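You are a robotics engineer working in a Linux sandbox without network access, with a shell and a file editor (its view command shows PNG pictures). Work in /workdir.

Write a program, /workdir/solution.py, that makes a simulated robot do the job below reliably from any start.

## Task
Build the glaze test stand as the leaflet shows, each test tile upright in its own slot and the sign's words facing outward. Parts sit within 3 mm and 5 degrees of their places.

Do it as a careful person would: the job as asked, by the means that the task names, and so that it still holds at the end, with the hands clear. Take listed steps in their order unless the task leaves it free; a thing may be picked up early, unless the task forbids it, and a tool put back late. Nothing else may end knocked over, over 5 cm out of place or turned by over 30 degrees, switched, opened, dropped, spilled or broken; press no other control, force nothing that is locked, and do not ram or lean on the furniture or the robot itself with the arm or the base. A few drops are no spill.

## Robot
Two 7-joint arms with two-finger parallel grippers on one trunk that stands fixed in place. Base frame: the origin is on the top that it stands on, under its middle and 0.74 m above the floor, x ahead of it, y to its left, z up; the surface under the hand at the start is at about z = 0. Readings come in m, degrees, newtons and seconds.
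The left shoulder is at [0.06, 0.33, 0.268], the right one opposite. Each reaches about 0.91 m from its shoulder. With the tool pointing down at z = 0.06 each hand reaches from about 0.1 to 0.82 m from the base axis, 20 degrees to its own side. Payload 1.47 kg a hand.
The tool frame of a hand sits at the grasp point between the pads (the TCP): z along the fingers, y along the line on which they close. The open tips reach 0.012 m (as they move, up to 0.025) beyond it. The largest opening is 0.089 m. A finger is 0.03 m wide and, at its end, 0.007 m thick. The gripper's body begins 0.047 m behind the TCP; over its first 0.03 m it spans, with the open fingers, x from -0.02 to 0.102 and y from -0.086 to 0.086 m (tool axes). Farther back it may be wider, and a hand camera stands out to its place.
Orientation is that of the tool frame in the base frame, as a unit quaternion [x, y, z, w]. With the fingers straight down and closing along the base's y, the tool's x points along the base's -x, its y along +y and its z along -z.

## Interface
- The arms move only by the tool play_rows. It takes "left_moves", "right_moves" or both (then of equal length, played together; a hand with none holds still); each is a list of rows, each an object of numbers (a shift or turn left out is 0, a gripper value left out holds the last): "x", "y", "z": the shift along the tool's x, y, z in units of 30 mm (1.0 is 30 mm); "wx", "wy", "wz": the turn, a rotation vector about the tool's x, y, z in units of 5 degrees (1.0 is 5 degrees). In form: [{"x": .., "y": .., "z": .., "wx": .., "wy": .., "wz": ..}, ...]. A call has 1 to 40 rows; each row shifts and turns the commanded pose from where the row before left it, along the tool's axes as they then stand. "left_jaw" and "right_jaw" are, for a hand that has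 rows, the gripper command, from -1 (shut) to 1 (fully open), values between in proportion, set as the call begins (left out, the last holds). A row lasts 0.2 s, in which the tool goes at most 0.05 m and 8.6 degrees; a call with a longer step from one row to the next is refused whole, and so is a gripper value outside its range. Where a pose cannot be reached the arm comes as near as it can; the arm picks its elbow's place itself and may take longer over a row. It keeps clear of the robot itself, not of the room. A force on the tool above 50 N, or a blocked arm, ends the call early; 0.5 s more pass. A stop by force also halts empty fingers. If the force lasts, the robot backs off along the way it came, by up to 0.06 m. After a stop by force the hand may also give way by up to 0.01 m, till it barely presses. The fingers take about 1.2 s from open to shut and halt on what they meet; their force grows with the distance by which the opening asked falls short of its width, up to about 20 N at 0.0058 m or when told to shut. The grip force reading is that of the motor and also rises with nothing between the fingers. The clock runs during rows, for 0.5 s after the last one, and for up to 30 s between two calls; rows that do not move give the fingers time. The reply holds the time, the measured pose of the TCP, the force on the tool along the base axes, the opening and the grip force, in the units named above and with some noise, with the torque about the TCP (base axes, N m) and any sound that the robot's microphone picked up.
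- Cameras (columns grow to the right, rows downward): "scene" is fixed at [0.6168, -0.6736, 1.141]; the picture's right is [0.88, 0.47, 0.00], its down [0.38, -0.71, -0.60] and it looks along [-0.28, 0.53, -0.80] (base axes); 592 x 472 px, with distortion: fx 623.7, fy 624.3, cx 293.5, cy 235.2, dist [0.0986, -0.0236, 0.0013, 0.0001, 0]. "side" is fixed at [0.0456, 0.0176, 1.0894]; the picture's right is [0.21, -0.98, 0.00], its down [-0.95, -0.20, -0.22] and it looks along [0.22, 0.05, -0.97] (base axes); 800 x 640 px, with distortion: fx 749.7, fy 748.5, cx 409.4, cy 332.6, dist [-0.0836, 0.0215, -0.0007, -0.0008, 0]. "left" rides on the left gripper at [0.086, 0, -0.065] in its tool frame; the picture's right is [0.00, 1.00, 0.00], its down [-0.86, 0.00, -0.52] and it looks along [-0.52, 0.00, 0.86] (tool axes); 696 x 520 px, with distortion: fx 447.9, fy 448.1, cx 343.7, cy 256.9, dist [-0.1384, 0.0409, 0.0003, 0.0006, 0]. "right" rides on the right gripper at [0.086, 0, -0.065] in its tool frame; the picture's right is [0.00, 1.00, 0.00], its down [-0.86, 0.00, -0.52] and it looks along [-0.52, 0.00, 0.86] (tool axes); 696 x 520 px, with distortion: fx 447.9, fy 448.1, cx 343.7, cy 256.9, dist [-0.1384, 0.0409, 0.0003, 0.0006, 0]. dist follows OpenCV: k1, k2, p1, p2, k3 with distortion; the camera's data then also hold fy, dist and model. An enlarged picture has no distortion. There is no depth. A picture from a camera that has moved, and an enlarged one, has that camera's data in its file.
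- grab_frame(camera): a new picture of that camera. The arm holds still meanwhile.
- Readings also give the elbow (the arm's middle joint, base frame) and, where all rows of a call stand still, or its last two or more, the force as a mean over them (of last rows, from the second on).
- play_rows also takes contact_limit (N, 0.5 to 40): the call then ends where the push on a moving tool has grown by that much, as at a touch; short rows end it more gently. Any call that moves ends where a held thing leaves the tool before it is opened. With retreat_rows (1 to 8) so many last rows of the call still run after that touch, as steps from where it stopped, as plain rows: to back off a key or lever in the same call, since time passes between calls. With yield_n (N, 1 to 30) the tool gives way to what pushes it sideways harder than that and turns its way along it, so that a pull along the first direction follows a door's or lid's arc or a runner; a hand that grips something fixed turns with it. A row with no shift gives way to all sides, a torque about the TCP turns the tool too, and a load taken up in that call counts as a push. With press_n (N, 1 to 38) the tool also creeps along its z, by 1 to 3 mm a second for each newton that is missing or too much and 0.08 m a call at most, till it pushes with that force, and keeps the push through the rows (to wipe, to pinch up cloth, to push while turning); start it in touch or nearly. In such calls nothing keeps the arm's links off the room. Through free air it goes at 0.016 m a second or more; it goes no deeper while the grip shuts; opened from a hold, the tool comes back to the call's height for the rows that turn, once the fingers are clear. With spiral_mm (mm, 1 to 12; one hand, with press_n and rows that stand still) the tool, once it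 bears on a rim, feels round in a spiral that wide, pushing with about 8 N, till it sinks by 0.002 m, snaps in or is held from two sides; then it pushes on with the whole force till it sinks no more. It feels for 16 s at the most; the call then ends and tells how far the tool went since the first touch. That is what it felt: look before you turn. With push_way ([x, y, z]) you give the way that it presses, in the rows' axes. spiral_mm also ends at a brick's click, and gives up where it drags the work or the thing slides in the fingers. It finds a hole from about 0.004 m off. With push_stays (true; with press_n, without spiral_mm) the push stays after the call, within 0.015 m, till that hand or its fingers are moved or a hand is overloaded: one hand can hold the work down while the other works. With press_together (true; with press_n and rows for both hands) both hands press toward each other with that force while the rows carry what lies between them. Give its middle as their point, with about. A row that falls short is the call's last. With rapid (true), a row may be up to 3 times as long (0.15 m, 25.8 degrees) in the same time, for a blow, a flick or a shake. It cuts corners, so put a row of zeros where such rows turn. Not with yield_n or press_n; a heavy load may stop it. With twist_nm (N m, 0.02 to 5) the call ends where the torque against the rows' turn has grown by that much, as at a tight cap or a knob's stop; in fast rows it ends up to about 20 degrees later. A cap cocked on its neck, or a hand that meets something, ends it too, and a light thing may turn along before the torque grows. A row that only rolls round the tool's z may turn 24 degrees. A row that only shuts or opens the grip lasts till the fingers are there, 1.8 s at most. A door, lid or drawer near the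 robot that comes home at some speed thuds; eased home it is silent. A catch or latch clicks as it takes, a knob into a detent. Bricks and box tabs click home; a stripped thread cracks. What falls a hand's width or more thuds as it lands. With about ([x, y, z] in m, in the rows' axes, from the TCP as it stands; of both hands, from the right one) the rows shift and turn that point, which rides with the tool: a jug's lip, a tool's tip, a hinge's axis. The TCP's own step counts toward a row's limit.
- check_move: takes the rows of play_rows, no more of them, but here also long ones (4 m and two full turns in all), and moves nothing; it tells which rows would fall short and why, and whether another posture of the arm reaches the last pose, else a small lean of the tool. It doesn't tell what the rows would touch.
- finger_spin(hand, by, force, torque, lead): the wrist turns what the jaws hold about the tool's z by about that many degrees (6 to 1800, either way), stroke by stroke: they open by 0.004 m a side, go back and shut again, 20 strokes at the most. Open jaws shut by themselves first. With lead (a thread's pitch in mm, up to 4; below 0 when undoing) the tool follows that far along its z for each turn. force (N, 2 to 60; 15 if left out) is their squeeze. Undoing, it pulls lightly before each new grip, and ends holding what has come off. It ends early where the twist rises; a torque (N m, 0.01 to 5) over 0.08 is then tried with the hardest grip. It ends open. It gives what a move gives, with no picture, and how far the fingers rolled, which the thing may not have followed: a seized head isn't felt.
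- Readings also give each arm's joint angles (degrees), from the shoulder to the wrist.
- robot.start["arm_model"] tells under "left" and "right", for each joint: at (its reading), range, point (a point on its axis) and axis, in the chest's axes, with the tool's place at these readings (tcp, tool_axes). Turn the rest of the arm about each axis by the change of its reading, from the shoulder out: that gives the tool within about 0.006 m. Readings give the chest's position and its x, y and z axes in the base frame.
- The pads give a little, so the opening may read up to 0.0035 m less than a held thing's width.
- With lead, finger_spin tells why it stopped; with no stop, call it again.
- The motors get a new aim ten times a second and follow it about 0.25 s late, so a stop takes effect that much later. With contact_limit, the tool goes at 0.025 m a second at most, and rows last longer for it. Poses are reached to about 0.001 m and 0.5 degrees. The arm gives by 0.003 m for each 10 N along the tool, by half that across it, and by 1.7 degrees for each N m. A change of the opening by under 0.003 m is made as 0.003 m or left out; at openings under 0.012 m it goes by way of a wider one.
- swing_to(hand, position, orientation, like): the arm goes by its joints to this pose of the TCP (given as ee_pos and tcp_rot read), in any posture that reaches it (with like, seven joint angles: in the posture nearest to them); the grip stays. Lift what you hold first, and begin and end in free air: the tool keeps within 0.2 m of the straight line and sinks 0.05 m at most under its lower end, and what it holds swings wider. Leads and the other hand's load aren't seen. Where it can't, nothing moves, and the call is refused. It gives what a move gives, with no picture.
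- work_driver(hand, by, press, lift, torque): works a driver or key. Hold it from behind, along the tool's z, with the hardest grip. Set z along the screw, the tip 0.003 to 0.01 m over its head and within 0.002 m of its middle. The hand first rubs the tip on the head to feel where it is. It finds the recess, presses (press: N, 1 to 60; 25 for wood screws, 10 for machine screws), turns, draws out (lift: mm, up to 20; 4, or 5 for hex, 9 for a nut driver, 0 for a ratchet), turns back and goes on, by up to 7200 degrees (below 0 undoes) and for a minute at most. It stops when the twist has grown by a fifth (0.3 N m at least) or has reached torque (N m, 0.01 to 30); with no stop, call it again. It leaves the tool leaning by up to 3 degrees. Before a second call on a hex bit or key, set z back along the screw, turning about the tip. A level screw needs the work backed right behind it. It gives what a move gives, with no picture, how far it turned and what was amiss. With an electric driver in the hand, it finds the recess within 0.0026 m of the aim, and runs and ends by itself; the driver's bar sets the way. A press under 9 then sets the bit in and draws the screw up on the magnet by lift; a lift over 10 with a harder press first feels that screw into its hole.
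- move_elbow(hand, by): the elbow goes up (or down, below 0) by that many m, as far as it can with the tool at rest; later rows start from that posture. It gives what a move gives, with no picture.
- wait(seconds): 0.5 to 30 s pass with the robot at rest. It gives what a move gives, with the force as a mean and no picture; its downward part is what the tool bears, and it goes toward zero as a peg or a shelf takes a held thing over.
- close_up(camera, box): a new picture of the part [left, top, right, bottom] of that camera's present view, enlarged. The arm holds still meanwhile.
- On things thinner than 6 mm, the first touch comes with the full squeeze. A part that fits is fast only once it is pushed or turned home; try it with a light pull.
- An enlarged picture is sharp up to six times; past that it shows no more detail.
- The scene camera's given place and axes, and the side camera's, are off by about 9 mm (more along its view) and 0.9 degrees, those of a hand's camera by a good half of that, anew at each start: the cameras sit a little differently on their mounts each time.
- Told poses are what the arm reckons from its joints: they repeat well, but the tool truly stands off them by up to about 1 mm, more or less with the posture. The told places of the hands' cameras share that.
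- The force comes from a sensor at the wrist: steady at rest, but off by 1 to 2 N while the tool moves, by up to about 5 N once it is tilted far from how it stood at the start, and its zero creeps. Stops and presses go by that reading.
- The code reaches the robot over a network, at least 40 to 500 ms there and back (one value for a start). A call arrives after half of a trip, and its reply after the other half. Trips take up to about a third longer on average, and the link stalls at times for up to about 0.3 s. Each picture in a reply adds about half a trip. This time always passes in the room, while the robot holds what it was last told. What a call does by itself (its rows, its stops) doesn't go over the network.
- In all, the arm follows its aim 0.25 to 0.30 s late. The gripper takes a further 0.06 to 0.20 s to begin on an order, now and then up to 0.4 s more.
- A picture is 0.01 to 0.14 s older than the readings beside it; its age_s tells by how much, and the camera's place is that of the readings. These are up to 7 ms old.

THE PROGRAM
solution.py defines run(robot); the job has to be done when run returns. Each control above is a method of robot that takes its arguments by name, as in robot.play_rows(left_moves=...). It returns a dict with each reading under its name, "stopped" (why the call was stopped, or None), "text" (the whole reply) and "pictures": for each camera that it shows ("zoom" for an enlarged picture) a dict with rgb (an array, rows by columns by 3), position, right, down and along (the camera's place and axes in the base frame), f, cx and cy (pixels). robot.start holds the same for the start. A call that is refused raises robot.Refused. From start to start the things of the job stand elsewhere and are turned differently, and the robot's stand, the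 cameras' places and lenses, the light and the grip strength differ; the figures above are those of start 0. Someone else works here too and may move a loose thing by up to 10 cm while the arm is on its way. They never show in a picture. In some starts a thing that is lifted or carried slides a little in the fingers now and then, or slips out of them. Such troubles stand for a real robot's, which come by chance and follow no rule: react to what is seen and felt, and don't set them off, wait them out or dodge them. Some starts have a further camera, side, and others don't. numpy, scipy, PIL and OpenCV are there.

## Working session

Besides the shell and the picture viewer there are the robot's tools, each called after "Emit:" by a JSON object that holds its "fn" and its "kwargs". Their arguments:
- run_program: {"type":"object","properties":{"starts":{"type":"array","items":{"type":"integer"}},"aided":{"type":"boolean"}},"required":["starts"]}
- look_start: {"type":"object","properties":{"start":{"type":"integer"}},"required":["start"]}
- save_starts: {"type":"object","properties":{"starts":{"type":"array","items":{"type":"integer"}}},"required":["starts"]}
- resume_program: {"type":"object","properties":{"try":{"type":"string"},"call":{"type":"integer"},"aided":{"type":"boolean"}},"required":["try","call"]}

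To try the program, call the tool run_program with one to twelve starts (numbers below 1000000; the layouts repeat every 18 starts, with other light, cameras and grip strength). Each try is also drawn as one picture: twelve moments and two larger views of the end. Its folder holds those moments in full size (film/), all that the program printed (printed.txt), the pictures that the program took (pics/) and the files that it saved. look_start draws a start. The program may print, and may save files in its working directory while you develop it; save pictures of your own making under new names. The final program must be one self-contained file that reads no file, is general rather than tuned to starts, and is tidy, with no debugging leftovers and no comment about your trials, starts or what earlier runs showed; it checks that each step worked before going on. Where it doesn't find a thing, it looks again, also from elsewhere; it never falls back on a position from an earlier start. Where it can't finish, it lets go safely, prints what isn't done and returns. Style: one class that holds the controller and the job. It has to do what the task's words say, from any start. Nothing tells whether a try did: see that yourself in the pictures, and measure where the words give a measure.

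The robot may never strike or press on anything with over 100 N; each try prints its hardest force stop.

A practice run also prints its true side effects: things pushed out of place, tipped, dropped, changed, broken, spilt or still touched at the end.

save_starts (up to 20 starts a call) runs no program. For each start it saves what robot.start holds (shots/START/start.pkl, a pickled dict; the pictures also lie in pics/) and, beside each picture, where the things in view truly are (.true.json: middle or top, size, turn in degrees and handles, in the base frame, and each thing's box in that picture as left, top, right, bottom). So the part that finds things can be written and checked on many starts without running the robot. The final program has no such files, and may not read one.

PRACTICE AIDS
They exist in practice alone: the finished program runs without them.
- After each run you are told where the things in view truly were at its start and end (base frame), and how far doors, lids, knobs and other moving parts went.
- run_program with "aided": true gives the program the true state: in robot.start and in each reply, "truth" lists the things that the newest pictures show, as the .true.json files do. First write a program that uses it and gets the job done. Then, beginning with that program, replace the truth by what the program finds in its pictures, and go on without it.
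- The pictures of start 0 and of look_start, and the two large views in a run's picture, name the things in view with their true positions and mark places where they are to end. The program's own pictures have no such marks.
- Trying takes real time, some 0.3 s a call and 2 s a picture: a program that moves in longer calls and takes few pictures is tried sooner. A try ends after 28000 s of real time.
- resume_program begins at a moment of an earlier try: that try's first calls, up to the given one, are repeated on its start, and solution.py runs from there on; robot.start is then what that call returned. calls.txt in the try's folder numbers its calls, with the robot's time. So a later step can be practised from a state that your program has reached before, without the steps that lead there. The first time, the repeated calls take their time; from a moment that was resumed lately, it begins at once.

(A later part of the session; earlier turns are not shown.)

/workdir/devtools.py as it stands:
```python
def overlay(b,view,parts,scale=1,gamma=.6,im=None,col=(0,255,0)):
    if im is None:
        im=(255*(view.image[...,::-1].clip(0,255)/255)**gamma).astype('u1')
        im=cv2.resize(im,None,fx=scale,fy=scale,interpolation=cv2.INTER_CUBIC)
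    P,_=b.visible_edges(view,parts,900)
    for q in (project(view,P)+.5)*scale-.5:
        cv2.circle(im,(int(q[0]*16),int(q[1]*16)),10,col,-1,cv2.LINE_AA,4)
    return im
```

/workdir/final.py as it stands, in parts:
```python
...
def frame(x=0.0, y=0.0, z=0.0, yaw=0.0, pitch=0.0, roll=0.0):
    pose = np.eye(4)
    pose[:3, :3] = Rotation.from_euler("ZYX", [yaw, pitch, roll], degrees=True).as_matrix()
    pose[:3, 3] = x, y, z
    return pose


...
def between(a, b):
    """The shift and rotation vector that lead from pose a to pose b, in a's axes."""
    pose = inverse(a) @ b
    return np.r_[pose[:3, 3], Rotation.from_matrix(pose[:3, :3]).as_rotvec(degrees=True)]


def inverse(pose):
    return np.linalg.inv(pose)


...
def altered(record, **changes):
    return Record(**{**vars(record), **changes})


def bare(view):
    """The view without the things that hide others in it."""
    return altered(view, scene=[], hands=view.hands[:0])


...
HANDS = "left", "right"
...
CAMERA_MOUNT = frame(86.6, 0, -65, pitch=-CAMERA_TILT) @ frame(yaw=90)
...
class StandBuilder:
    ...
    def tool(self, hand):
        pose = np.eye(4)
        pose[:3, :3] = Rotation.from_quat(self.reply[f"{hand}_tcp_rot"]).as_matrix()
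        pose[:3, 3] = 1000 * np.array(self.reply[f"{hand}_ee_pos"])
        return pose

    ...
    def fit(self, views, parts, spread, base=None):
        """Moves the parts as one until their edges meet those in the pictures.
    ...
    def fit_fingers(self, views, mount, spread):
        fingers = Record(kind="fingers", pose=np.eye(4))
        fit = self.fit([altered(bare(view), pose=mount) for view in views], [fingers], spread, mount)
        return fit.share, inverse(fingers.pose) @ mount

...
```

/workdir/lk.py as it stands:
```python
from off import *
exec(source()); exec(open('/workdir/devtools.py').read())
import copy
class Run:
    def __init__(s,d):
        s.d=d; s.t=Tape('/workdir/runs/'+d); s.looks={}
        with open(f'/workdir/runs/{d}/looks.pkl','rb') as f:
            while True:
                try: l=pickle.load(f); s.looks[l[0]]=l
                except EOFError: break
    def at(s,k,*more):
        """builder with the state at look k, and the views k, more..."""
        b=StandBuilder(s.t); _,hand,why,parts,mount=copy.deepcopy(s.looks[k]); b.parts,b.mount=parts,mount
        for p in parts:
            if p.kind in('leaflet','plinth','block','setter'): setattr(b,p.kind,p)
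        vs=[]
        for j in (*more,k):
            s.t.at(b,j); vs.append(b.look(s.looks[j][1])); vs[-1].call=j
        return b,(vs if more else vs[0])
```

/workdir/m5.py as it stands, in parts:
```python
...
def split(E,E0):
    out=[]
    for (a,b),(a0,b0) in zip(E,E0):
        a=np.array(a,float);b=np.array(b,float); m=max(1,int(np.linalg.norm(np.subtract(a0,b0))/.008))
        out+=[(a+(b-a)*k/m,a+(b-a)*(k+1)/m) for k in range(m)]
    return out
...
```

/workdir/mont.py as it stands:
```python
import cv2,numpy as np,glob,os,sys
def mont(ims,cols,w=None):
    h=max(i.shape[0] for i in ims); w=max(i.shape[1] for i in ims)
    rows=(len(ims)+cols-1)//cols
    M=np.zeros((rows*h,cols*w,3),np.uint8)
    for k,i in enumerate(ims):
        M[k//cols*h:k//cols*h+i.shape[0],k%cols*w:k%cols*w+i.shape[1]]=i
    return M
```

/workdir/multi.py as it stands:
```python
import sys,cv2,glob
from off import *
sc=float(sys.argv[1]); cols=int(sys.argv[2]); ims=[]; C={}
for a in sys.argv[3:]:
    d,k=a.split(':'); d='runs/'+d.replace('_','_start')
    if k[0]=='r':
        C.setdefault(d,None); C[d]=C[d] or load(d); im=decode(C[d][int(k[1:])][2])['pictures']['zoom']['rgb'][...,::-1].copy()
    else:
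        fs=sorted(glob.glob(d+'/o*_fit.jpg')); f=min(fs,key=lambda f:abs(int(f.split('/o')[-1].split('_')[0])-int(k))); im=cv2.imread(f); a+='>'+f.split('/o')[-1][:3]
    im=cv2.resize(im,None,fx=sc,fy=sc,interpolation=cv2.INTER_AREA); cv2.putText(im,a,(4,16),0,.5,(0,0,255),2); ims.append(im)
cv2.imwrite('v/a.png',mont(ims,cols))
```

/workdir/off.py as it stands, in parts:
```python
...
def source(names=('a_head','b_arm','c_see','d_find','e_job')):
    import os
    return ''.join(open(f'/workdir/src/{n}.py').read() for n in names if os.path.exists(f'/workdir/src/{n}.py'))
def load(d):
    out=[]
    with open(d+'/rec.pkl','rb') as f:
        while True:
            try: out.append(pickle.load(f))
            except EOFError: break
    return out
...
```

View /workdir/v/a.png

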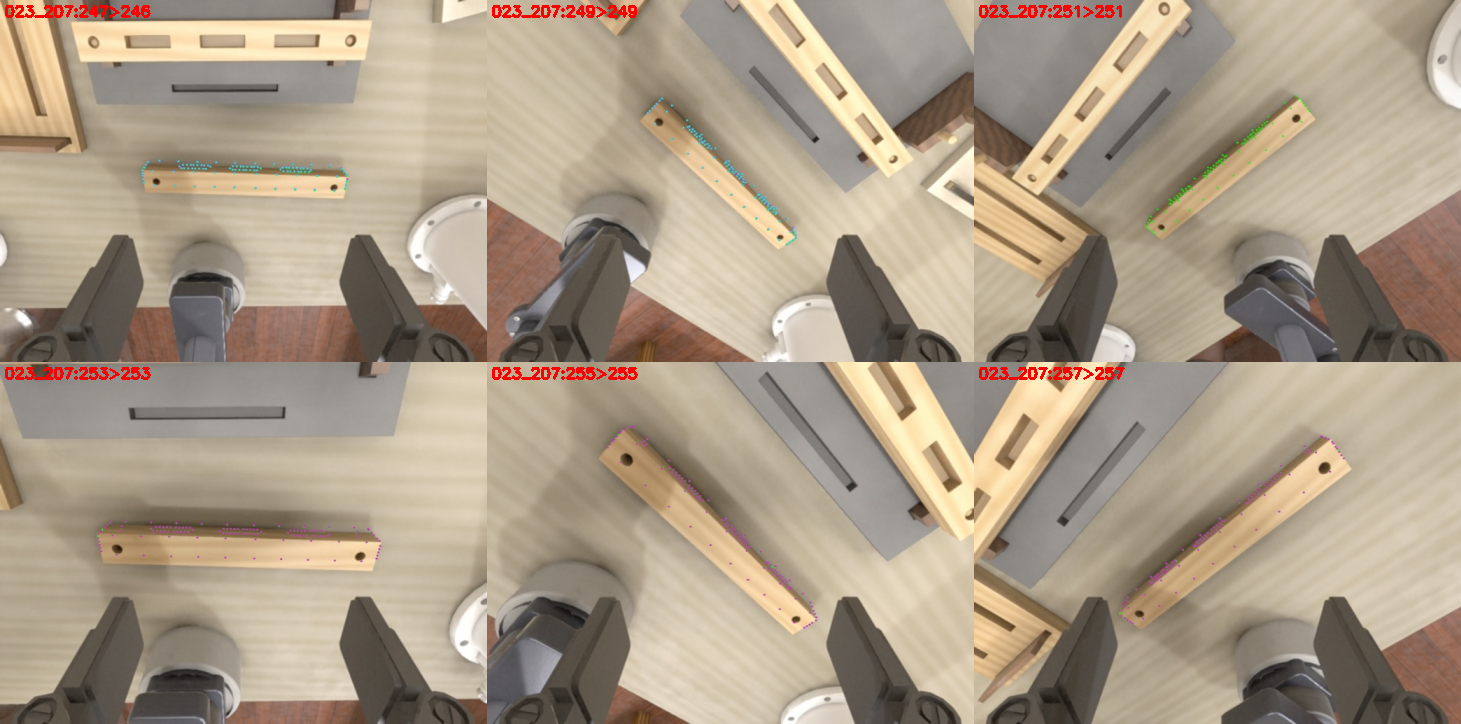

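```bash
cd /workdir && ./L 023_start211 235 300 150 | grep -v "jaw" | head -40; ./L 023_start211 810 835 150 | head -20; ./L 023_start211 855 960 150 | grep -v "jaw\|grip\|measure" | head -50
```

```text
[237 633s] fit plinth 4 0.74 263 [ 0.2 -0.23 0. 0. 0. -0.1 ]
[237 633s] fit rail 1 0.94 150 [-0.07 0.19 -0.28 0.02 -0.4 -0.2 ]
[237 633s] RESULT rail seated
[237 633s] DONE rail
[237 633s] PLAN rail ('place', 'plinth', 'left', 28, array([ 0. , 0. , 27.72]), 0, 3.0, 3.0) 0.0s
[239 639s] fit rail 1 0.95 118 [-0.19 1.09 0. 0. 0. -0.01]
[241 643s] fit rail 1 0.89 122 [ 0.04 -0.36 0. 0. 0. 0.04]
[244 650s] HELD rail ('place', 'plinth', 'left', 28, array([ 0. , 0.54, 27.5 ]), 0, 3.0, 3.0) 0.0s
[247 658s] grip rail 4 0.88 [-0.23 0.37 0.15 -0.02 -0.02 0. ]
[247 658s] fit plinth 5 0.82 184 [-0.08 0.1 0. 0. 0. -0.15]
[247 658s] fit plinth 5 0.82 184 [-0. 0. 0. 0. 0. -0.]
[247 658s] measure True [11.78 -0.49 53.46 -0.15 0.3 0.43]
[249 663s] grip rail 4 0.89 [ 0.01 0.05 0.07 0.04 -0.03 -0.01]
[249 663s] fit plinth 5 0.79 219 [-0.4 -0.16 0. 0. 0. -0.03]
[249 663s] measure True [-0.38 0.08 17.66 0.27 -0.05 -0.13]
[251 669s] grip rail 4 0.90 [ 0.03 0.03 0.05 -0.01 -0.03 0.02]
[255 676s] fit plinth 5 0.78 356 [0.9 0.31 0. 0. 0. 0.13]
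[255 676s] fit rail 1 0.93 149 [ 0.13 -0.1 -0.47 -0.16 0.71 -0.12]
[255 676s] RESULT rail seated
[255 676s] DONE rail
[255 676s] PLAN purple tile ('place', 'rail', 'right', 34, array([ 0. , 0. , 50.36]), 0, 3.0, 3.0) 0.0s
[259 690s] fit setter 10 0.43 377 [ 0.75 -0.08 0. 0. 0. 0.16]
[259 690s] fit tile 1 0.57 43 [-0.25 -0.92 0. 0. 0. -0.29]
[261 693s] fit setter 10 0.38 121 [-0.39 -0.49 0. 0. 0. 0.35]
[263 700s] find setter True [ 319.34 -234.04 -0. ] -25.1
[263 700s] PLAN purple tile ('place', 'rail', 'right', 34, array([ 0. , 0. , 50.36]), 0, 3.0, 3.0) 0.0s
[264 706s] ELBOW right 48 12 [ 8.6 -42.3 11.8 126.7 3.1 80.9 18.7]
[266 712s] fit setter 10 0.44 375 [ 0.53 -0.73 0. 0. 0. 0.06]
[266 712s] fit tile 1 0.59 43 [-0.29 -0.61 0. 0. 0. -0.03]
[268 715s] fit setter 10 0.42 119 [-0.92 -0.53 0. 0. 0. 0.59]
[268 715s] fit tile 1 0.45 58 [ 0.98 -0.41 0. 0. 0. -0.58]
[270 721s] PLAN purple tile ('place', 'rail', 'right', 34, array([ 0. , 0. , 50.36]), 0, 3.0, 2.6) 0.0s
[272 727s] fit setter 10 0.43 500 [-1.09 0.64 0. 0. 0. -0.67]
[272 727s] fit tile 1 0.57 48 [-1.22 -0.09 0. 0. 0. 0.02]
[274 730s] fit setter 10 0.50 151 [2.1 0.1 0. 0. 0. 0.11]
[274 730s] fit tile 1 0.66 58 [-0.01 -0.73 0. 0. 0. -0.18]
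[276 736s] PLAN purple tile ('place', 'rail', 'left', 34, array([ 0. , 0. , 50.36]), 0, 3.0, 2.5) 0.0s
[281 754s] fit setter 10 0.81 365 [-0.28 -0.05 0. 0. 0. -0.12]
[281 754s] fit tile 1 0.85 42 [ 0.36 -0.21 0. 0. 0. 0.11]
[283 757s] fit setter 10 0.77 94 [-0.17 0.07 0. 0. 0. 0.03]
[810 2259s] fit plinth 13 0.43 330 [-0.96 0.51 0. 0. 0. 0.17]
[810 2259s] fit tile 1 0.87 48 [ 1.59 2.07 -1.61 0.22 -1.18 0.32]
[810 2259s] RESULT orange tile seated
[810 2259s] DONE orange tile
[810 2259s] PLAN yellow tile ('place', 'rail', 'right', 34, array([ 5.06, 0. , 52.94]), 12, 3.0, 2.76) 0.1s
[812 2263s] fit setter 2 0.35 321 [-1.36 -0.66 0. 0. 0. 0.11]
[814 2269s] find setter True [ 319.31 -234.25 0. ] -25.1
[814 2269s] PLAN yellow tile ('place', 'rail', 'right', 34, array([ 5.06, 0. , 52.94]), 12, 3.0, 2.76) 0.1s
[815 2275s] ELBOW right 55 0 [ 25.9 -40.9 1.2 126.5 -5.8 81. 27.2]
[817 2281s] fit setter 2 0.37 326 [-0.86 0.4 0. 0. 0. -0.13]
[818 2283s] ELBOW right 39 12 [ 41. -37.2 -19.5 158.1 -2.7 65.2 -127.5]
[820 2288s] find setter True [ 319.18 -234.03 0. ] -25.1
[820 2288s] PLAN yellow tile ('place', 'rail', 'right', 34, array([ 5.06, 0. , 52.94]), 12, 3.0, 2.76) 0.1s
[822 2298s] fit setter 2 0.36 321 [-0.7 -1.1 -0. 0. 0. 0.09]
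[824 2304s] find setter True [ 319.26 -234.29 0. ] -25.2
[824 2304s] PLAN yellow tile ('place', 'rail', 'right', 34, array([ 5.06, 0. , 52.94]), 12, 3.0, 2.76) 0.1s
[826 2313s] fit setter 2 0.37 321 [-0.95 -0.21 0. 0. 0. 0.16]
[828 2319s] find setter True [ 319.03 -234.08 0. ] -25.2
[828 2319s] PLAN yellow tile ('place', 'rail', 'right', 34, array([ 5.06, 0. , 52.94]), 12, 3.0, 2.76) 0.1s
[830 2328s] fit setter 2 0.39 322 [-0.33 -0.56 0. 0. 0. 0.13]
[856 2430s] find setter True [ 319.01 -234.26 0. ] -25.1
[856 2430s] PLAN yellow tile ('place', 'rail', 'right', 34, array([ 5.06, 0. , 52.94]), 12, 3.0, 2.76) 0.1s
[858 2439s] fit setter 2 0.39 322 [-0.38 -0.1 0. 0. 0. 0.12]
[860 2444s] find setter True [ 319.1 -234.34 0. ] -25.2
[860 2444s] GAVEUP yellow tile
[860 2444s] PLAN sign ('place', 'plinth', 'right', 6, array([ 0. , -29. , 43.14]), 0, 3.0, 2.17) 1.3s
[862 2454s] fit block 2 0.43 162 [-1.31 -0.63 0. 0. 0. -0.04]
[862 2454s] fit sign 1 0.69 34 [-0.15 0.94 0. 0. 0. 0.02]
[864 2457s] fit block 2 0.41 129 [ 0.28 -0.03 0. 0. 0. 0.05]
[864 2457s] fit sign 1 0.62 36 [-0.29 -1.12 0. 0. 0. 0.39]
[865 2461s] STOP right [ 3.32 0.67 -3.06 0. 0. 0.25] [-0.6, 1.1, 0.6] 4 [ 34.4 41.5 36.1 96.9 -29.8 51.5 -7.8]
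[866 2463s] PLAN sign ('place', 'plinth', 'left', 6, array([ 0. , -29. , 43.14]), 0, 3.0, 1.97) 1.0s
[870 2479s] fit block 2 0.77 146 [ 0.79 0.68 0. 0. 0. -0.09]
[870 2479s] fit sign 1 0.81 32 [-0.17 0.17 0. 0. 0. 0.09]
[872 2482s] fit block 2 0.78 126 [-0.14 -0.39 0. 0. 0. 0.07]
[872 2482s] fit sign 1 0.85 37 [ 0.02 -0.12 0. 0. 0. -0.01]
[875 2489s] HELD sign ('place', 'plinth', 'left', 6, array([ 0. , -29.1, 43.2]), 0, 3.0, 2.3) 0.0s
[876 2491s] ELBOW left 33 15 [ -8.9 -22.7 40.5 163.6 24.8 36.8 99.5]
[879 2496s] fit plinth 14 0.56 380 [0.43 2.22 0. 0. 0. 0.03]
[879 2496s] fit plinth 1 0.91 28 [ 0.02 -0.13 0. 0. 0. 0.01]
[880 2499s] INJECT sign [251.63 19.69 39.11]
[882 2502s] RESULT sign loose
[891 2531s] sight sign 25 0.56 68 [251.87 15.45 29.96] [-0.01 -0.12 0.99]
[894 2561s] ELBOW right 48 5 [ 35.4 -12.3 24.5 139. 4.2 55.1 146.9]
[898 2571s] sight sign 12 0.46 98 [251.6 15.64 29.82] [-0. -0.12 0.99]
[898 2571s] SEARCH sign True [251.6 15.64 29.82] up [-0. -0.12 0.99] read True 29s
[898 2571s] PLAN sign ('place', 'plinth', 'left', 6, array([ 0. , -34.12, 45.72]), 5, 3.0, 2.5) 0.3s
[902 2591s] fit sign 1 0.85 64 [ 0.51 0.49 0.06 -0. -0.04 0.29]
[904 2595s] fit sign 1 0.80 68 [ 0.15 0.25 0.03 0. 0.04 -0.31]
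[907 2602s] HELD sign ('place', 'plinth', 'left', 6, array([ -0. , -34.38, 45.5 ]), 5, 3.0, 3.0) 0.0s
[910 2605s] fit plinth 14 0.50 322 [ 0.5 -0.02 0. 0. 0. -0.1 ]
[910 2605s] fit plinth 1 0.86 32 [ 0.25 -0.5 0. 0. 0. 0.04]
[912 2609s] fit plinth 1 0.79 22 [-0.1 0.01 0. 0. 0. 0.01]
[914 2612s] fit plinth 1 0.80 22 [-0.01 -0.43 0. 0. 0. -0.03]
[915 2617s] STOP left stopped in row [ 0.09 -0.51 -2.83 0.01 -0.01 -0.02] [-1.1, -0.2, 1.3] 8 
[921 2625s] fit plinth 14 0.67 165 [-0.28 0.98 0. 0. 0. 0.08]
[921 2625s] fit sign 1 0.89 66 [ 0.64 -0.35 0.01 -0.21 -0.33 -0.22]
[921 2625s] RESULT sign seated
[921 2625s] DONE sign
[921 2625s] PLAN yellow tile ('place', 'rail', 'right', 34, array([ 5.06, 0. , 52.94]), 12, 3.0, 2.76) 0.1s
[925 2639s] fit setter 2 0.37 324 [-0.78 0.1 0. 0. 0. 0.16]
[927 2645s] find setter True [ 319.05 -234.05 0. ] -25.1
[927 2645s] PLAN yellow tile ('place', 'rail', 'right', 34, array([ 5.06, 0. , 52.94]), 12, 3.0, 2.76) 0.1s
[928 2652s] ELBOW right 53 11 [ 9.7 -42.1 10.9 126.6 2.7 80.9 18.5]
[930 2657s] fit setter 2 0.35 322 [-0.79 -1.04 0. 0. 0. 0.07]
[932 2663s] find setter True [ 318.89 -234.24 0. ] -25.1
[932 2663s] PLAN yellow tile ('place', 'rail', 'right', 34, array([ 5.06, 0. , 52.94]), 12, 3.0, 2.76) 0.1s
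[934 2672s] fit setter 2 0.41 323 [-0.43 -0.1 0. 0. 0. 0.13]
[934 2672s] fit tile 1 0.53 42 [ 1.19 -0.34 0. 0. 0. -0.35]
[936 2675s] fit setter 2 0.49 71 [ 0.16 -0.38 0. 0. 0. -0.13]
```

```bash
cd /workdir && grep -h "mount" runs/023_start211/log.txt runs/020_start110/log.txt; echo; for d in runs/023_* runs/020_*; do echo -n "$(basename $d) "; grep -h "mount" $d/log.txt | sed 's/.*mount \([a-z]*\) \(\[[^]]*\]\) \(\[[^]]*\]\).*/\1 \3/' | tr -s ' ' | tr '\n' ' '; echo; done; ./L 023_start211 0 45 150 | head -30;  python3 multi.py 0.7 3 023_211:259 023_211:261 023_211:281 023_211:812 020_110:440 020_110:r4
```

```text
[26 73s] mount left [ 1.7   3.9  -3.91 -0.31 -0.37 -0.91] [ 1.88  3.92 -3.92 -0.29 -0.5  -0.98] [320.27  19.62   0.  ]
[33 98s] mount right [ -1.51  -4.49 -13.13   0.58  -0.67   0.02] [ -1.47  -6.12 -12.47  -0.24  -0.69   0.01] [319.98  20.16   0.  ]
[25 73s] mount left [-2.83 -1.29  6.51 -0.5  -0.41  0.42] [-2.58 -1.34  6.53 -0.54 -0.62  0.29] [319.94  69.29   0.  ]
[31 95s] mount right [-4.25  1.95  0.1   0.09 -0.34 -0.09] [-4.25  2.04  0.07  0.14 -0.34 -0.1 ] [320.37  69.05   0.  ]

023_start199 left [-1.9 1.97 -2.14 0.01 0.43 0.14] right [ 3.3 -1.38 -7.43 0.16 -0.29 0.48] 
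023_start200 left [ 1.64 2.99 5.68 -0.41 -0.05 -0.47] right [ 4.94 -2.09 -6.17 0.14 0.43 0.31] 
023_start201 left [ 6.7 -3.05 14.27 -0.02 -0.34 -0.11] right [-2.48 -3.36 -0.87 -0.12 0.31 -0.09] 
023_start202 left [ 3.52 -1.31 -4.79 -0.19 -0.66 -0.11] right [-5. 0.55 2.58 -0.41 0.12 -0.2 ] 
023_start203 left [-0.29 5.56 5.35 0.45 0.32 -0.25] right [-1.17 -0.87 0.03 -0.13 0.13 0.22] 
023_start204 left [ 2.87 3.74 14.64 -0.2 0.22 -0.44] right [ 3.46 -2.89 -2.07 -0.11 0.02 0.52] 
023_start205 left [0.1 4.26 1.57 0.16 0.2 0.3 ] right [-0.55 5.29 1.46 -0.36 0.01 -0.19] 
023_start207 left [ -1.22 0.17 -11.52 0.5 0.26 -0.24] right [-1.87 0.68 0.95 -0.35 0.07 -0.25] 
023_start209 left [-3.78 -0.18 -3.63 -0.84 0.07 0.02] right [ 0.62 -3.9 0.47 0.3 -0.68 0.45] 
023_start211 left [ 1.88 3.92 -3.92 -0.29 -0.5 -0.98] right [ -1.47 -6.12 -12.47 -0.24 -0.69 0.01] 
023_start213 left [-4.24 -0.15 7.17 0.53 0.17 -0.07] right [-0.65 2.6 4.83 0.48 -0.02 -0.27] 
023_start215 left [ 1.45 1.02 10.44 -0.05 0.76 -0.31] right [-0.44 1.08 -8.09 0.11 -0.31 0.31] 
020_start108 left [ 2.68 -7.4 2.86 -0.06 -0.58 0.37] right [ 2.93 0.32 1.48 -0.67 0.31 0.11] 
020_start110 left [-2.58 -1.34 6.53 -0.54 -0.62 0.29] right [-4.25 2.04 0.07 0.14 -0.34 -0.1 ] 
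020_start111 left [ 0.73 0.72 -4.26 -0.39 0.78 -0.13] right [-2.79 5.04 -1.81 -0.15 0.44 0.34] 
020_start112 left [ 1.74 2.76 -1.51 -0.67 0.17 -0.47] right [ 4.82 0.52 -4.36 -0.08 -0.18 0.2 ] 
020_start114 left [-3.22 1.99 5.67 -0.59 0.05 0.21] right [ 1.38 2.77 -0.55 0.35 0.33 0.7 ] 
020_start116 left [ 2.22 -0.86 -5.66 0.02 0.83 -0.05] right [-0.87 0.97 -0.8 0.23 0.1 -0.54] 
020_start118 left [ 5.87 5.25 1.1 -0.4 -0.26 -0.02] right [ 2.57 1.86 -5.46 -0.08 -0.24 -0.18] 
020_start119 left [-4.34 5.42 -4.91 -0.8 0.23 0.68] right [-2.06 0.55 1.03 -0.18 0.42 -0.15] 
020_start121 left [ 2.32 -2.69 3.24 -0. -0.42 -0.1 ] right [ 1.92 -1.41 -6.95 -0.94 0.31 0.12] 
020_start123 left [ 0.62 -1.09 -5.22 -0.47 -0.56 -0.23] right [-4. -3.57 -3.66 -0.12 -0.03 -0.35] 
020_start124 left [ 0.13 -1.6 6.44 -0.27 -0.72 -0.35] right [ 1.73 -3.98 -1.11 0.13 -0.43 0.27] 
020_start125 left [-0.73 -5.57 9.54 -0.21 0.24 -0.34] right [-2.15 -1.68 13.84 -0.03 -0.22 0.13] 
[18 32s] find plinth True [326.25 18.52 0. ] 0.2
[18 32s] find block True [391.85 226.82 0. ] 0.9
[18 32s] find setter True [ 325.38 -234.35 0. ] -25.5
[18 32s] find rail False [ 0. -0. 0.] -0.0
[18 32s] find rail False [ 0. -0. 0.] -0.0
[18 32s] find rail False [ 0. -0. 0.] -0.0
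[21 57s] find rail True [342.73 352.51 0. ] 89.5
[21 57s] find rail True [330.43 399.8 0. ] 90.0
[21 57s] find rail True [368.91 530.38 -0. ] 33.3
[23 64s] fit plinth 1 0.83 120 [-6.05 0.38 0. 0. 0. -0.26]
[24 67s] ELBOW left 69 7 [ 41. -25.1 16.5 134.8 -16.8 56.7 64.6]
[26 73s] fit plinth 1 0.85 120 [0.15 1.49 0. 0. 0. 0.07]
[26 73s] fit plinth 1 0.82 120 [ 0.07 0.7 -0. 0.13 -0.01 -0.06]
[26 73s] mount left [ 1.7 3.9 -3.91 -0.31 -0.37 -0.91] [ 1.88 3.92 -3.92 -0.29 -0.5 -0.98] [320.27 19.62 0. ]
[30 89s] fit plinth 1 0.54 120 [ 3.72 0.45 -0. 0. 0. 0.02]
[31 92s] ELBOW right 54 11 [ 34.7 -23. 26.7 132.7 -14. 56.1 67.4]
[33 98s] fit plinth 1 0.51 120 [-8.02 0.2 0. 0. 0. 0.12]
[33 98s] fit plinth 1 0.51 120 [-4.15 0.16 0.34 0.03 0.82 -0.01]
[33 98s] mount right [ -1.51 -4.49 -13.13 0.58 -0.67 0.02] [ -1.47 -6.12 -12.47 -0.24 -0.69 0.01] [319.98 20.16 0. ]
[35 101s] fit setter 10 0.44 500 [-5.71 -2.82 -0. 0. 0. 0.23]
[37 107s] fit block 4 0.45 412 [-4.13 1.4 0. 0. 0. -0.88]
[37 107s] PLAN side ('place', 'plinth', 'left', 10, array([12. , 0. , 62.82]), 0, 3.0, 3.0) 0.0s
[42 125s] fit block 4 0.82 366 [0.55 0.8 0. 0. 0. 0.22]
[42 125s] fit side 1 0.79 99 [-0.06 -0.1 0. 0. 0. -0.18]
[44 127s] fit block 4 0.77 341 [-0.45 0.2 0. 0. 0. -0.03]
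[44 127s] fit side 1 0.82 121 [-0.07 -0.1 0. 0. 0. 0.06]Traceback (most recent call last):
  File "/workdir/multi.py", line 7, in <module>
    C.setdefault(d,None); C[d]=C[d] or load(d); im=decode(C[d][int(k[1:])][2])['pictures']['zoom']['rgb'][...,::-1].copy()
                                                   ~~~~~~~~~~~~~~~~~~~~~~~~~~~~~~~~~~~~~~~^^^^^^^^
KeyError: 'zoom'
```

```bash
cd /workdir && cat > t_cal5.py <<'E'
from lk import *
d=sys.argv[1]; hand=sys.argv[2]
R=Run(d); ks=[k for k,l in R.looks.items() if l[1]==hand and 'calibrate' in l[2][:2]]; print(ks)
b,vs=R.at(ks[-1],*ks[:-1]); ims=[]
for z in (0,7,-7,14,-14,21,-21):
    s,m=b.fit_fingers([vs[0]],CAMERA_MOUNT@frame(z=z),(4,4,4,.3,.3,.5)); s2,m2=b.fit_fingers(vs[1:3],m,(1,1,1,.5,.5,.5))
    print(z,'%.2f'%s,between(CAMERA_MOUNT,m),'%.2f'%s2,between(CAMERA_MOUNT,m2))
m=R.looks[ks[-1]+8][4][hand] if ks[-1]+8 in R.looks else R.looks[min(k for k in R.looks if k>ks[-1])][4][hand]
F=Record(kind='fingers',pose=np.eye(4))
for v in vs[:3]: ims.append(overlay(b,altered(bare(v),pose=m),[F]))
cv2.imwrite('v/a.png',mont(ims,2))
E
python3 t_cal5.py 023_start211 right
```

```text
[7, 8, 9]
0 0.93 [ -2.51  -5.32 -12.59   0.12  -0.26  -0.13] 0.85 [ -1.5   -4.51 -13.12   0.57  -0.67   0.03]
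7 0.26 [ -3.39 -11.7    2.11   0.06   0.12  -0.6 ] 0.40 [ -3.21 -12.94   0.62   0.37  -0.32  -0.69]
-7 0.93 [ -2.52  -5.28 -12.62   0.14  -0.25  -0.13] 0.85 [ -1.51  -4.49 -13.13   0.58  -0.67   0.02]
14 0.38 [ 5.67  3.38 10.78 -0.03  0.01  0.32] 0.31 [ 6.32  3.18 10.45 -0.17 -0.43  0.24]
-14 0.93 [ -2.49  -5.21 -12.67   0.18  -0.26  -0.13] 0.85 [ -1.5   -4.47 -13.14   0.6   -0.67   0.03]
21 0.34 [10.54 -1.56 18.71 -0.13  0.14  0.15] 0.36 [10.4  -2.4  19.09 -0.94  0.11 -0.02]
-21 0.93 [ -2.48  -5.16 -12.7    0.2   -0.26  -0.13] 0.85 [ -1.49  -4.46 -13.15   0.6   -0.67   0.03]
```

View /workdir/v/a.png

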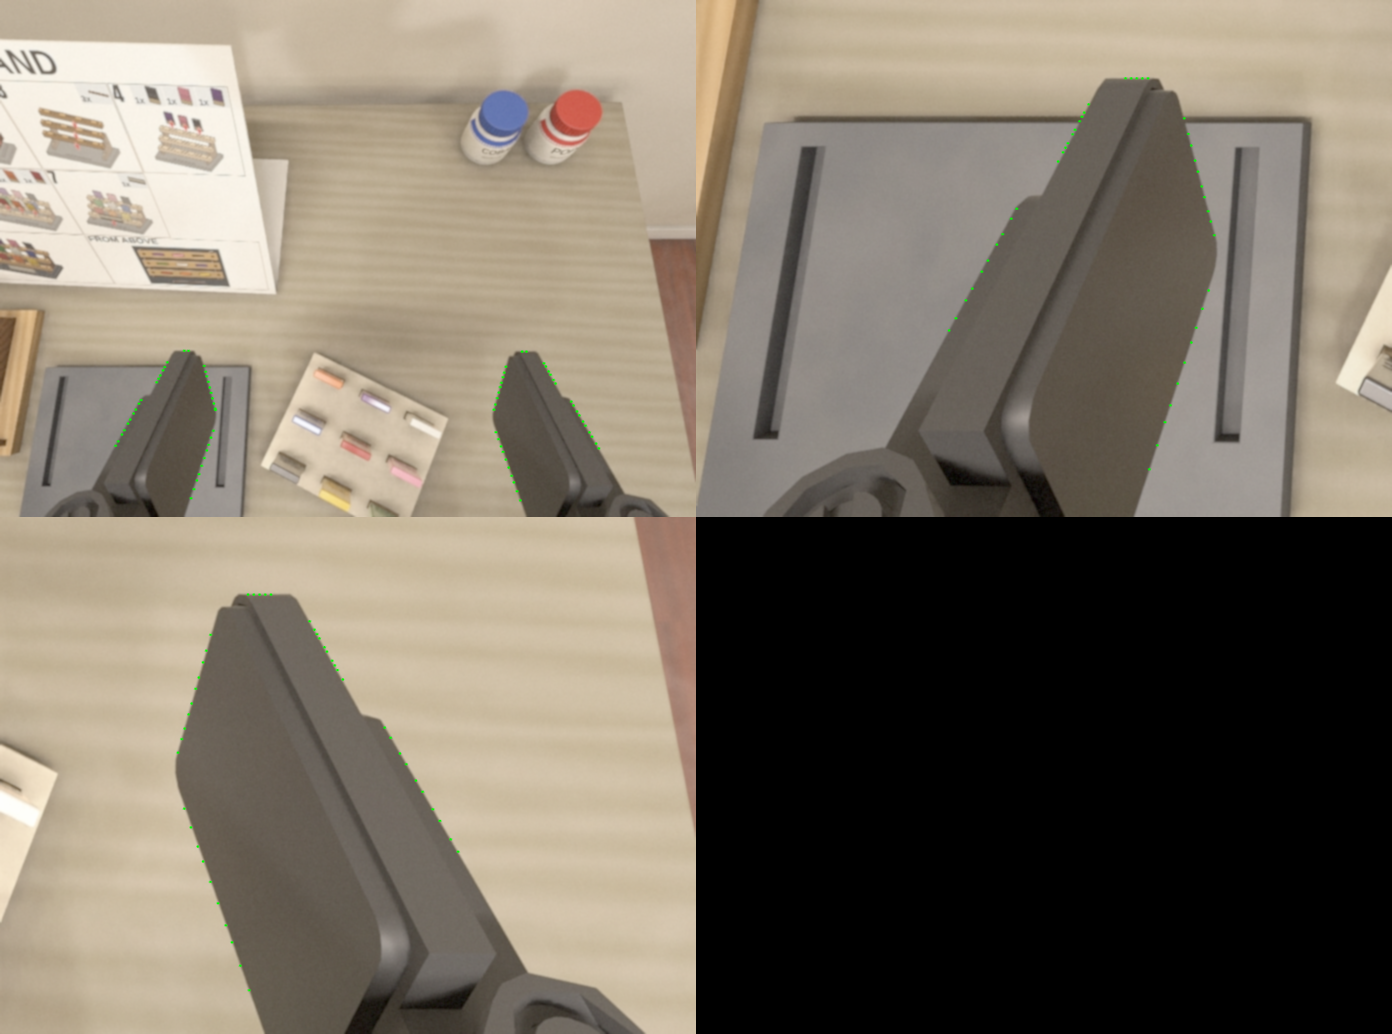

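```bash
cd /workdir && cat > t_cal6.py <<'E'
from lk import *
d=sys.argv[1]; R=Run(d)
print([ (k,R.t.L[k][0],R.t.L[k][2].get('right_opening')) for k in range(1,12)])
for k in map(int,sys.argv[2:]):
    b,v=R.at(k); hand=R.looks[k][1]; P=b.plinth
    print(k,hand,R.looks[k][2][:2],'told tool vs reading',between(b.tool(hand),v.tool),'f',b.lens[hand]['f'],b.lens[hand].get('fy'),b.lens[hand]['dist'])
    P.pose=frame(320,20,0)
    for it in range(2): r=b.fit([v],[P],(5,5,8,1,1,1))
    print('   6dof',r,between(frame(320,20,0),P.pose),'in cam',between(inverse(v.pose)@frame(320,20,0),inverse(v.pose)@P.pose), (inverse(v.pose)@P.pose)[:3,3]-(inverse(v.pose)@frame(320,20,0))[:3,3])
E
python3 t_cal6.py 023_start211 18 23 26 30 33
```

```text
[(1, 'play_rows', 0.0888), (2, 'play_rows', 0.0888), (3, 'swing_to', 0.0888), (4, 'swing_to', 0.0888), (5, 'swing_to', 0.0888), (6, 'play_rows', 0.0888), (7, 'close_up', None), (8, 'close_up', None), (9, 'close_up', None), (10, 'swing_to', 0.0888), (11, 'swing_to', 0.0888)]
18 right ['survey', 'prepare'] told tool vs reading [-1.95  0.31  2.47 -0.09  0.04  0.02] f 447.9 448.1 [-0.14  0.04  0.    0.    0.  ]
   6dof namespace(share=np.float64(0.9076699333482481), count=129) [ 3.65  0.46 -5.1   0.17 -0.78  0.04] in cam [ 3.65  0.46 -5.1   0.17 -0.78  0.04] [-0.42 -4.89  3.93]
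23 left ['level_camera', 'level_camera'] told tool vs reading [-0.42 -0.06  0.36 -0.05 -0.08 -0.05] f 447.9 448.1 [-0.14  0.04  0.    0.    0.  ]
   6dof namespace(share=np.float64(0.867501547143064), count=120) [ 0.3  -1.06  0.59 -0.13 -0.09  0.02] in cam [ 0.3  -1.06  0.59 -0.13 -0.09  0.02] [ 1.06 -0.21 -0.63]
26 left ['level_camera', 'level_camera'] told tool vs reading [ 0.28  0.12  0.09  0.08 -0.01 -0.03] f 447.9 448.1 [-0.14  0.04  0.    0.    0.  ]
   6dof namespace(share=np.float64(0.8606301443882534), count=120) [ 0.34  0.38  0.26 -0.02 -0.1   0.05] in cam [ 0.34  0.38  0.26 -0.02 -0.1   0.05] [ 0.37  0.37 -0.23]
30 right ['level_camera', 'level_camera'] told tool vs reading [-2.15  0.54  2.48 -0.09  0.12 -0.05] f 447.9 448.1 [-0.14  0.04  0.    0.    0.  ]
   6dof namespace(share=np.float64(0.847682202407422), count=120) [ 3.09 -0.84 -3.54 -0.09 -0.51  0.08] in cam [ 3.09 -0.84 -3.54 -0.09 -0.51  0.08] [ 0.86 -3.42  3.22]
33 right ['level_camera', 'level_camera'] told tool vs reading [-1.49 -0.53  2.89  0.04 -0.03  0.03] f 447.9 448.1 [-0.14  0.04  0.    0.    0.  ]
   6dof namespace(share=np.float64(0.8340299966218533), count=120) [-4.52 -0.74 -3.26 -0.03  0.79  0.1 ] in cam [-4.52 -0.74 -3.26 -0.03  0.79  0.1 ] [-0.71 -4.81  2.81]
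```

```bash
cd /workdir && cat > t_told.py <<'E'
from off import *
exec(source())
def told(p):
    T=np.eye(4); T[:3,:3]=Rotation.from_matrix(np.stack([p[k] for k in('right','down','along')],1)).as_matrix(); T[:3,3]=1000*np.array(p['position']); return T
def tool(r,h):
    T=np.eye(4); T[:3,:3]=Rotation.from_quat(r[h+'_tcp_rot']).as_matrix(); T[:3,3]=1000*np.array(r[h+'_ee_pos']); return T
for d in sys.argv[1:]:
    L=load(d); s=L[0][2]; out=d[5:]
    for h in HANDS:
        e=between(tool(s,h)@CAMERA_MOUNT,told(s['pictures'][h])); ds=[]; last=s
        for name,kw,r in L[1:]:
            if 'left_ee_pos' in r: last=r
            if name=='close_up' and kw['camera']==h: ds.append(between(tool(last,h),told(r['pictures']['zoom'])@inverse(CAMERA_MOUNT)))
        out+=f' | {h} start {np.abs(e).max():.2f} med {np.median(ds,0)[:3]}'
    print(out)
E
python3 t_told.py runs/023_* runs/020_start110
```

```text
023_start199 | left start 0.70 med [-0.1  -0.36 -0.21] | right start 0.50 med [-0.01 -0.09  0.04]
023_start200 | left start 0.20 med [-0.57  0.06 -0.  ] | right start 0.33 med [-0.43  0.23  0.06]
023_start201 | left start 0.30 med [-0.13  0.28 -0.01] | right start 0.68 med [-0.28  0.16  0.04]
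023_start202 | left start 0.84 med [-0.4  -0.1  -0.07] | right start 0.40 med [0.18 0.16 0.1 ]
023_start203 | left start 0.53 med [ 0.05 -0.21 -0.05] | right start 0.70 med [-0.23  0.54  0.1 ]
023_start204 | left start 0.30 med [-0.54 -0.12 -0.1 ] | right start 0.63 med [-0.45  0.14  0.  ]
023_start205 | left start 0.75 med [-0.06 -0.07 -0.05] | right start 0.72 med [-0.46  0.08  0.11]
023_start207 | left start 0.28 med [-0.12  0.28  0.05] | right start 0.53 med [-0.17  0.32  0.21]
023_start209 | left start 0.60 med [-0.01 -0.06 -0.18] | right start 0.83 med [-0.68  0.11  0.14]
023_start211 | left start 0.26 med [-0.33  0.12 -0.01] | right start 3.09 med [-1.88  0.38  2.59]
023_start213 | left start 0.99 med [-0.07  0.14 -0.13] | right start 0.74 med [-0.73  0.24  0.23]
023_start215 | left start 0.40 med [-0.45 -0.06 -0.19] | right start 0.43 med [-0.58  0.28  0.01]
020_start110 | left start 0.41 med [-0.32  0.47 -0.08] | right start 0.77 med [-0.56 -0.06  0.13]
```

```bash
cd /workdir && cat > t_told2.py <<'E'
import sys; sys.argv,ds=sys.argv[:1],sys.argv[1:]
exec(open('t_told.py').read())
for d in ds:
    L=load(d); s=L[0][2]
    for h in HANDS:
        e=between(tool(s,h),told(s['pictures'][h])@inverse(CAMERA_MOUNT)); D=[]; last=s; W=[]; S=[]
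        for name,kw,r in L[1:]:
            if 'left_ee_pos' in r: last=r
            if name=='close_up' and kw['camera']==h: D.append(between(tool(last,h),told(r['pictures']['zoom'])@inverse(CAMERA_MOUNT)))
        print(d[5:],h,'start',e,'med',np.median(D,0),'sd',np.std(D,0)[:3])
print([k for k in L[7][2]], L[7][2].get('text','')[:600])
print(s['pictures']['left']['position'],s['pictures']['left']['right'],s['left_ee_pos'],s['left_tcp_rot'])
E
python3 t_told2.py runs/023_start199 runs/023_start209 runs/023_start213 runs/023_start211; python3 - <<'E'
import sys; sys.argv=sys.argv[:1]
exec(open('/workdir/t_told.py').read())
for f in sorted(glob.glob('/workdir/shots/*/start.pkl'),key=lambda f:int(f.split('/')[-2])):
    s=pickle.load(open(f,'rb')); print(f.split('/')[-2],*[between(tool(s,h),told(s['pictures'][h])@inverse(CAMERA_MOUNT))[:3] for h in HANDS],end=' ; ')
E
```

```text
023_start199 left start [-0.75  0.55 -0.26 -0.06 -0.04  0.06] med [-0.1  -0.36 -0.21  0.02 -0.01 -0.  ] sd [0.53 0.35 0.2 ]
023_start199 right start [ 0.24  0.58 -0.08 -0.04 -0.05 -0.02] med [-0.01 -0.09  0.04 -0.   -0.01  0.01] sd [0.59 0.6  0.19]
023_start209 left start [-0.58 -0.68  0.16  0.01  0.1   0.09] med [-0.01 -0.06 -0.18 -0.05 -0.01  0.04] sd [0.24 0.42 0.18]
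023_start209 right start [-1.09 -0.04  0.32  0.05  0.01 -0.01] med [-0.68  0.11  0.14  0.03  0.02  0.05] sd [0.49 0.35 0.2 ]
023_start213 left start [-0.69 -0.73 -0.46  0.04  0.09 -0.01] med [-0.07  0.14 -0.13 -0.04 -0.01 -0.02] sd [0.33 0.46 0.19]
023_start213 right start [-0.78  0.51 -0.07  0.05  0.02 -0.04] med [-0.73  0.24  0.23  0.03  0.02 -0.02] sd [0.6  0.31 0.33]
023_start211 left start [ 0.17  0.16  0.22  0.04 -0.   -0.07] med [-0.33  0.12 -0.01 -0.01 -0.02 -0.02] sd [0.29 0.23 0.21]
023_start211 right start [-1.53 -0.37  2.66  0.13 -0.03 -0.  ] med [-1.88  0.38  2.59 -0.02  0.01 -0.02] sd [0.3  0.55 0.2 ]
['stopped', 'text', '0.89 times; it has an f, cx and cy of its own', 'pictures'] 0.89 times; it has an f, cx and cy of its own
[0.35 0.14 0.34] [-0.  1. -0.] [0.4401, 0.1441, 0.2768] [0.0, 1.0, 0.0, 0.001]
0 [-0.04  0.15  0.05] [ 0.38 -0.56  0.17] ; 1 [ 0.25 -0.15 -0.17] [-0.22 -0.57 -0.02] ; 2 [-0.75  0.42 -0.23] [0.08 0.53 0.04] ; 3 [ 0.01 -0.15 -0.08] [-0.73 -0.47  0.16] ; 4 [-0.71  0.11 -0.01] [ 0.12  0.54 -0.01] ; 5 [-0.51  0.3   0.29] [ 0.2   0.26 -0.  ] ; 6 [ 0.05 -0.52  0.06] [-0.85 -0.27  0.56] ; 7 [0.12 0.37 0.1 ] [ 0.04 -0.28 -0.08] ; 8 [ 0.01 -0.2   0.08] [-0.63 -0.46  0.13] ; 9 [-0.07 -0.1  -0.16] [-0.7  -0.32  0.26] ; 10 [-0.35 -0.17  0.06] [-0.95  0.07  0.33] ; 11 [0.01 0.29 0.21] [ 0.15 -0.52  0.2 ] ; 12 [-0.53 -0.76 -0.1 ] [-1.08  0.15  0.03] ; 13 [-0.66  0.03  0.16] [-0.35  0.4   0.13] ; 14 [ 0.3  -0.31  0.6 ] [-0.37  0.38  0.28] ; 15 [-0.82 -0.18  0.17] [-0.26  0.63 -0.01] ; 16 [ 0.15  0.56 -0.03] [ 0.51 -0.05 -0.05] ; 17 [-0.65 -0.41 -0.27] [-0.67  0.11 -0.06] ; 
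```

```bash
cd /workdir && cat > t_told3.py <<'E'
import sys; sys.argv,ds=sys.argv[:1],sys.argv[1:]
exec(open('t_told.py').read())
A=[]
for d in ds:
    try: L=load(d)
    except Exception: continue
    s=L[0][2]
    if 'pictures' not in s or 'left' not in s['pictures'] or len(L)<150: continue
    for h in HANDS:
        e=between(tool(s,h)@CAMERA_MOUNT,told(s['pictures'][h])); D=[]; last=s
        for name,kw,r in L[1:]:
            if 'left_ee_pos' in r: last=r
            if name=='close_up' and kw['camera']==h: D.append(between(tool(last,h)@CAMERA_MOUNT,told(r['pictures']['zoom'])))
        A.append((e[2],np.median(D,0)[2],np.mean(np.array(D)[:4,2]),h=='right'))
A=np.array(A); print(len(A)); 
for r in (0,1): B=A[A[:,3]==r]; print(np.sort(B[:,1])); print('sd start-med',np.std(B[:,0]-B[:,1]),np.mean(B[:,0]-B[:,1]),'sd med',np.std(B[B[:,1]<2,1]))
E
python3 t_told3.py runs/01[3-9]_* runs/02[03]_*
```

```text
122
[-0.13 -0.06 -0.04 -0.04 -0.03 -0.02 -0.01  0.01  0.02  0.02  0.03  0.03  0.03  0.04  0.05  0.05  0.07  0.07  0.07  0.07  0.07  0.08  0.08  0.08  0.08  0.09  0.09  0.09  0.1   0.1   0.11  0.11  0.11
  0.12  0.12  0.12  0.12  0.13  0.13  0.14  0.14  0.14  0.14  0.15  0.15  0.15  0.16  0.17  0.18  0.18  0.2   0.21  0.21  0.22  0.22  0.23  0.25  0.27  0.27  0.28  0.3 ]
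sd start-med 0.2589657267460768 0.0343524422849766 sd med 0.08861237436353195
[-0.09 -0.03 -0.03 -0.01 -0.    0.03  0.04  0.05  0.07  0.08  0.09  0.09  0.1   0.11  0.12  0.17  0.18  0.18  0.18  0.19  0.2   0.2   0.2   0.21  0.23  0.23  0.23  0.24  0.24  0.24  0.24  0.24  0.24
  0.24  0.25  0.25  0.25  0.26  0.26  0.26  0.28  0.28  0.29  0.29  0.3   0.32  0.34  0.38  0.38  0.39  0.44  0.44  0.44  0.46  0.47  0.48  0.49  0.49  0.57  0.58  3.23]
sd start-med 0.30289393862492153 0.010272040023875231 sd med 0.15216329873286916
```

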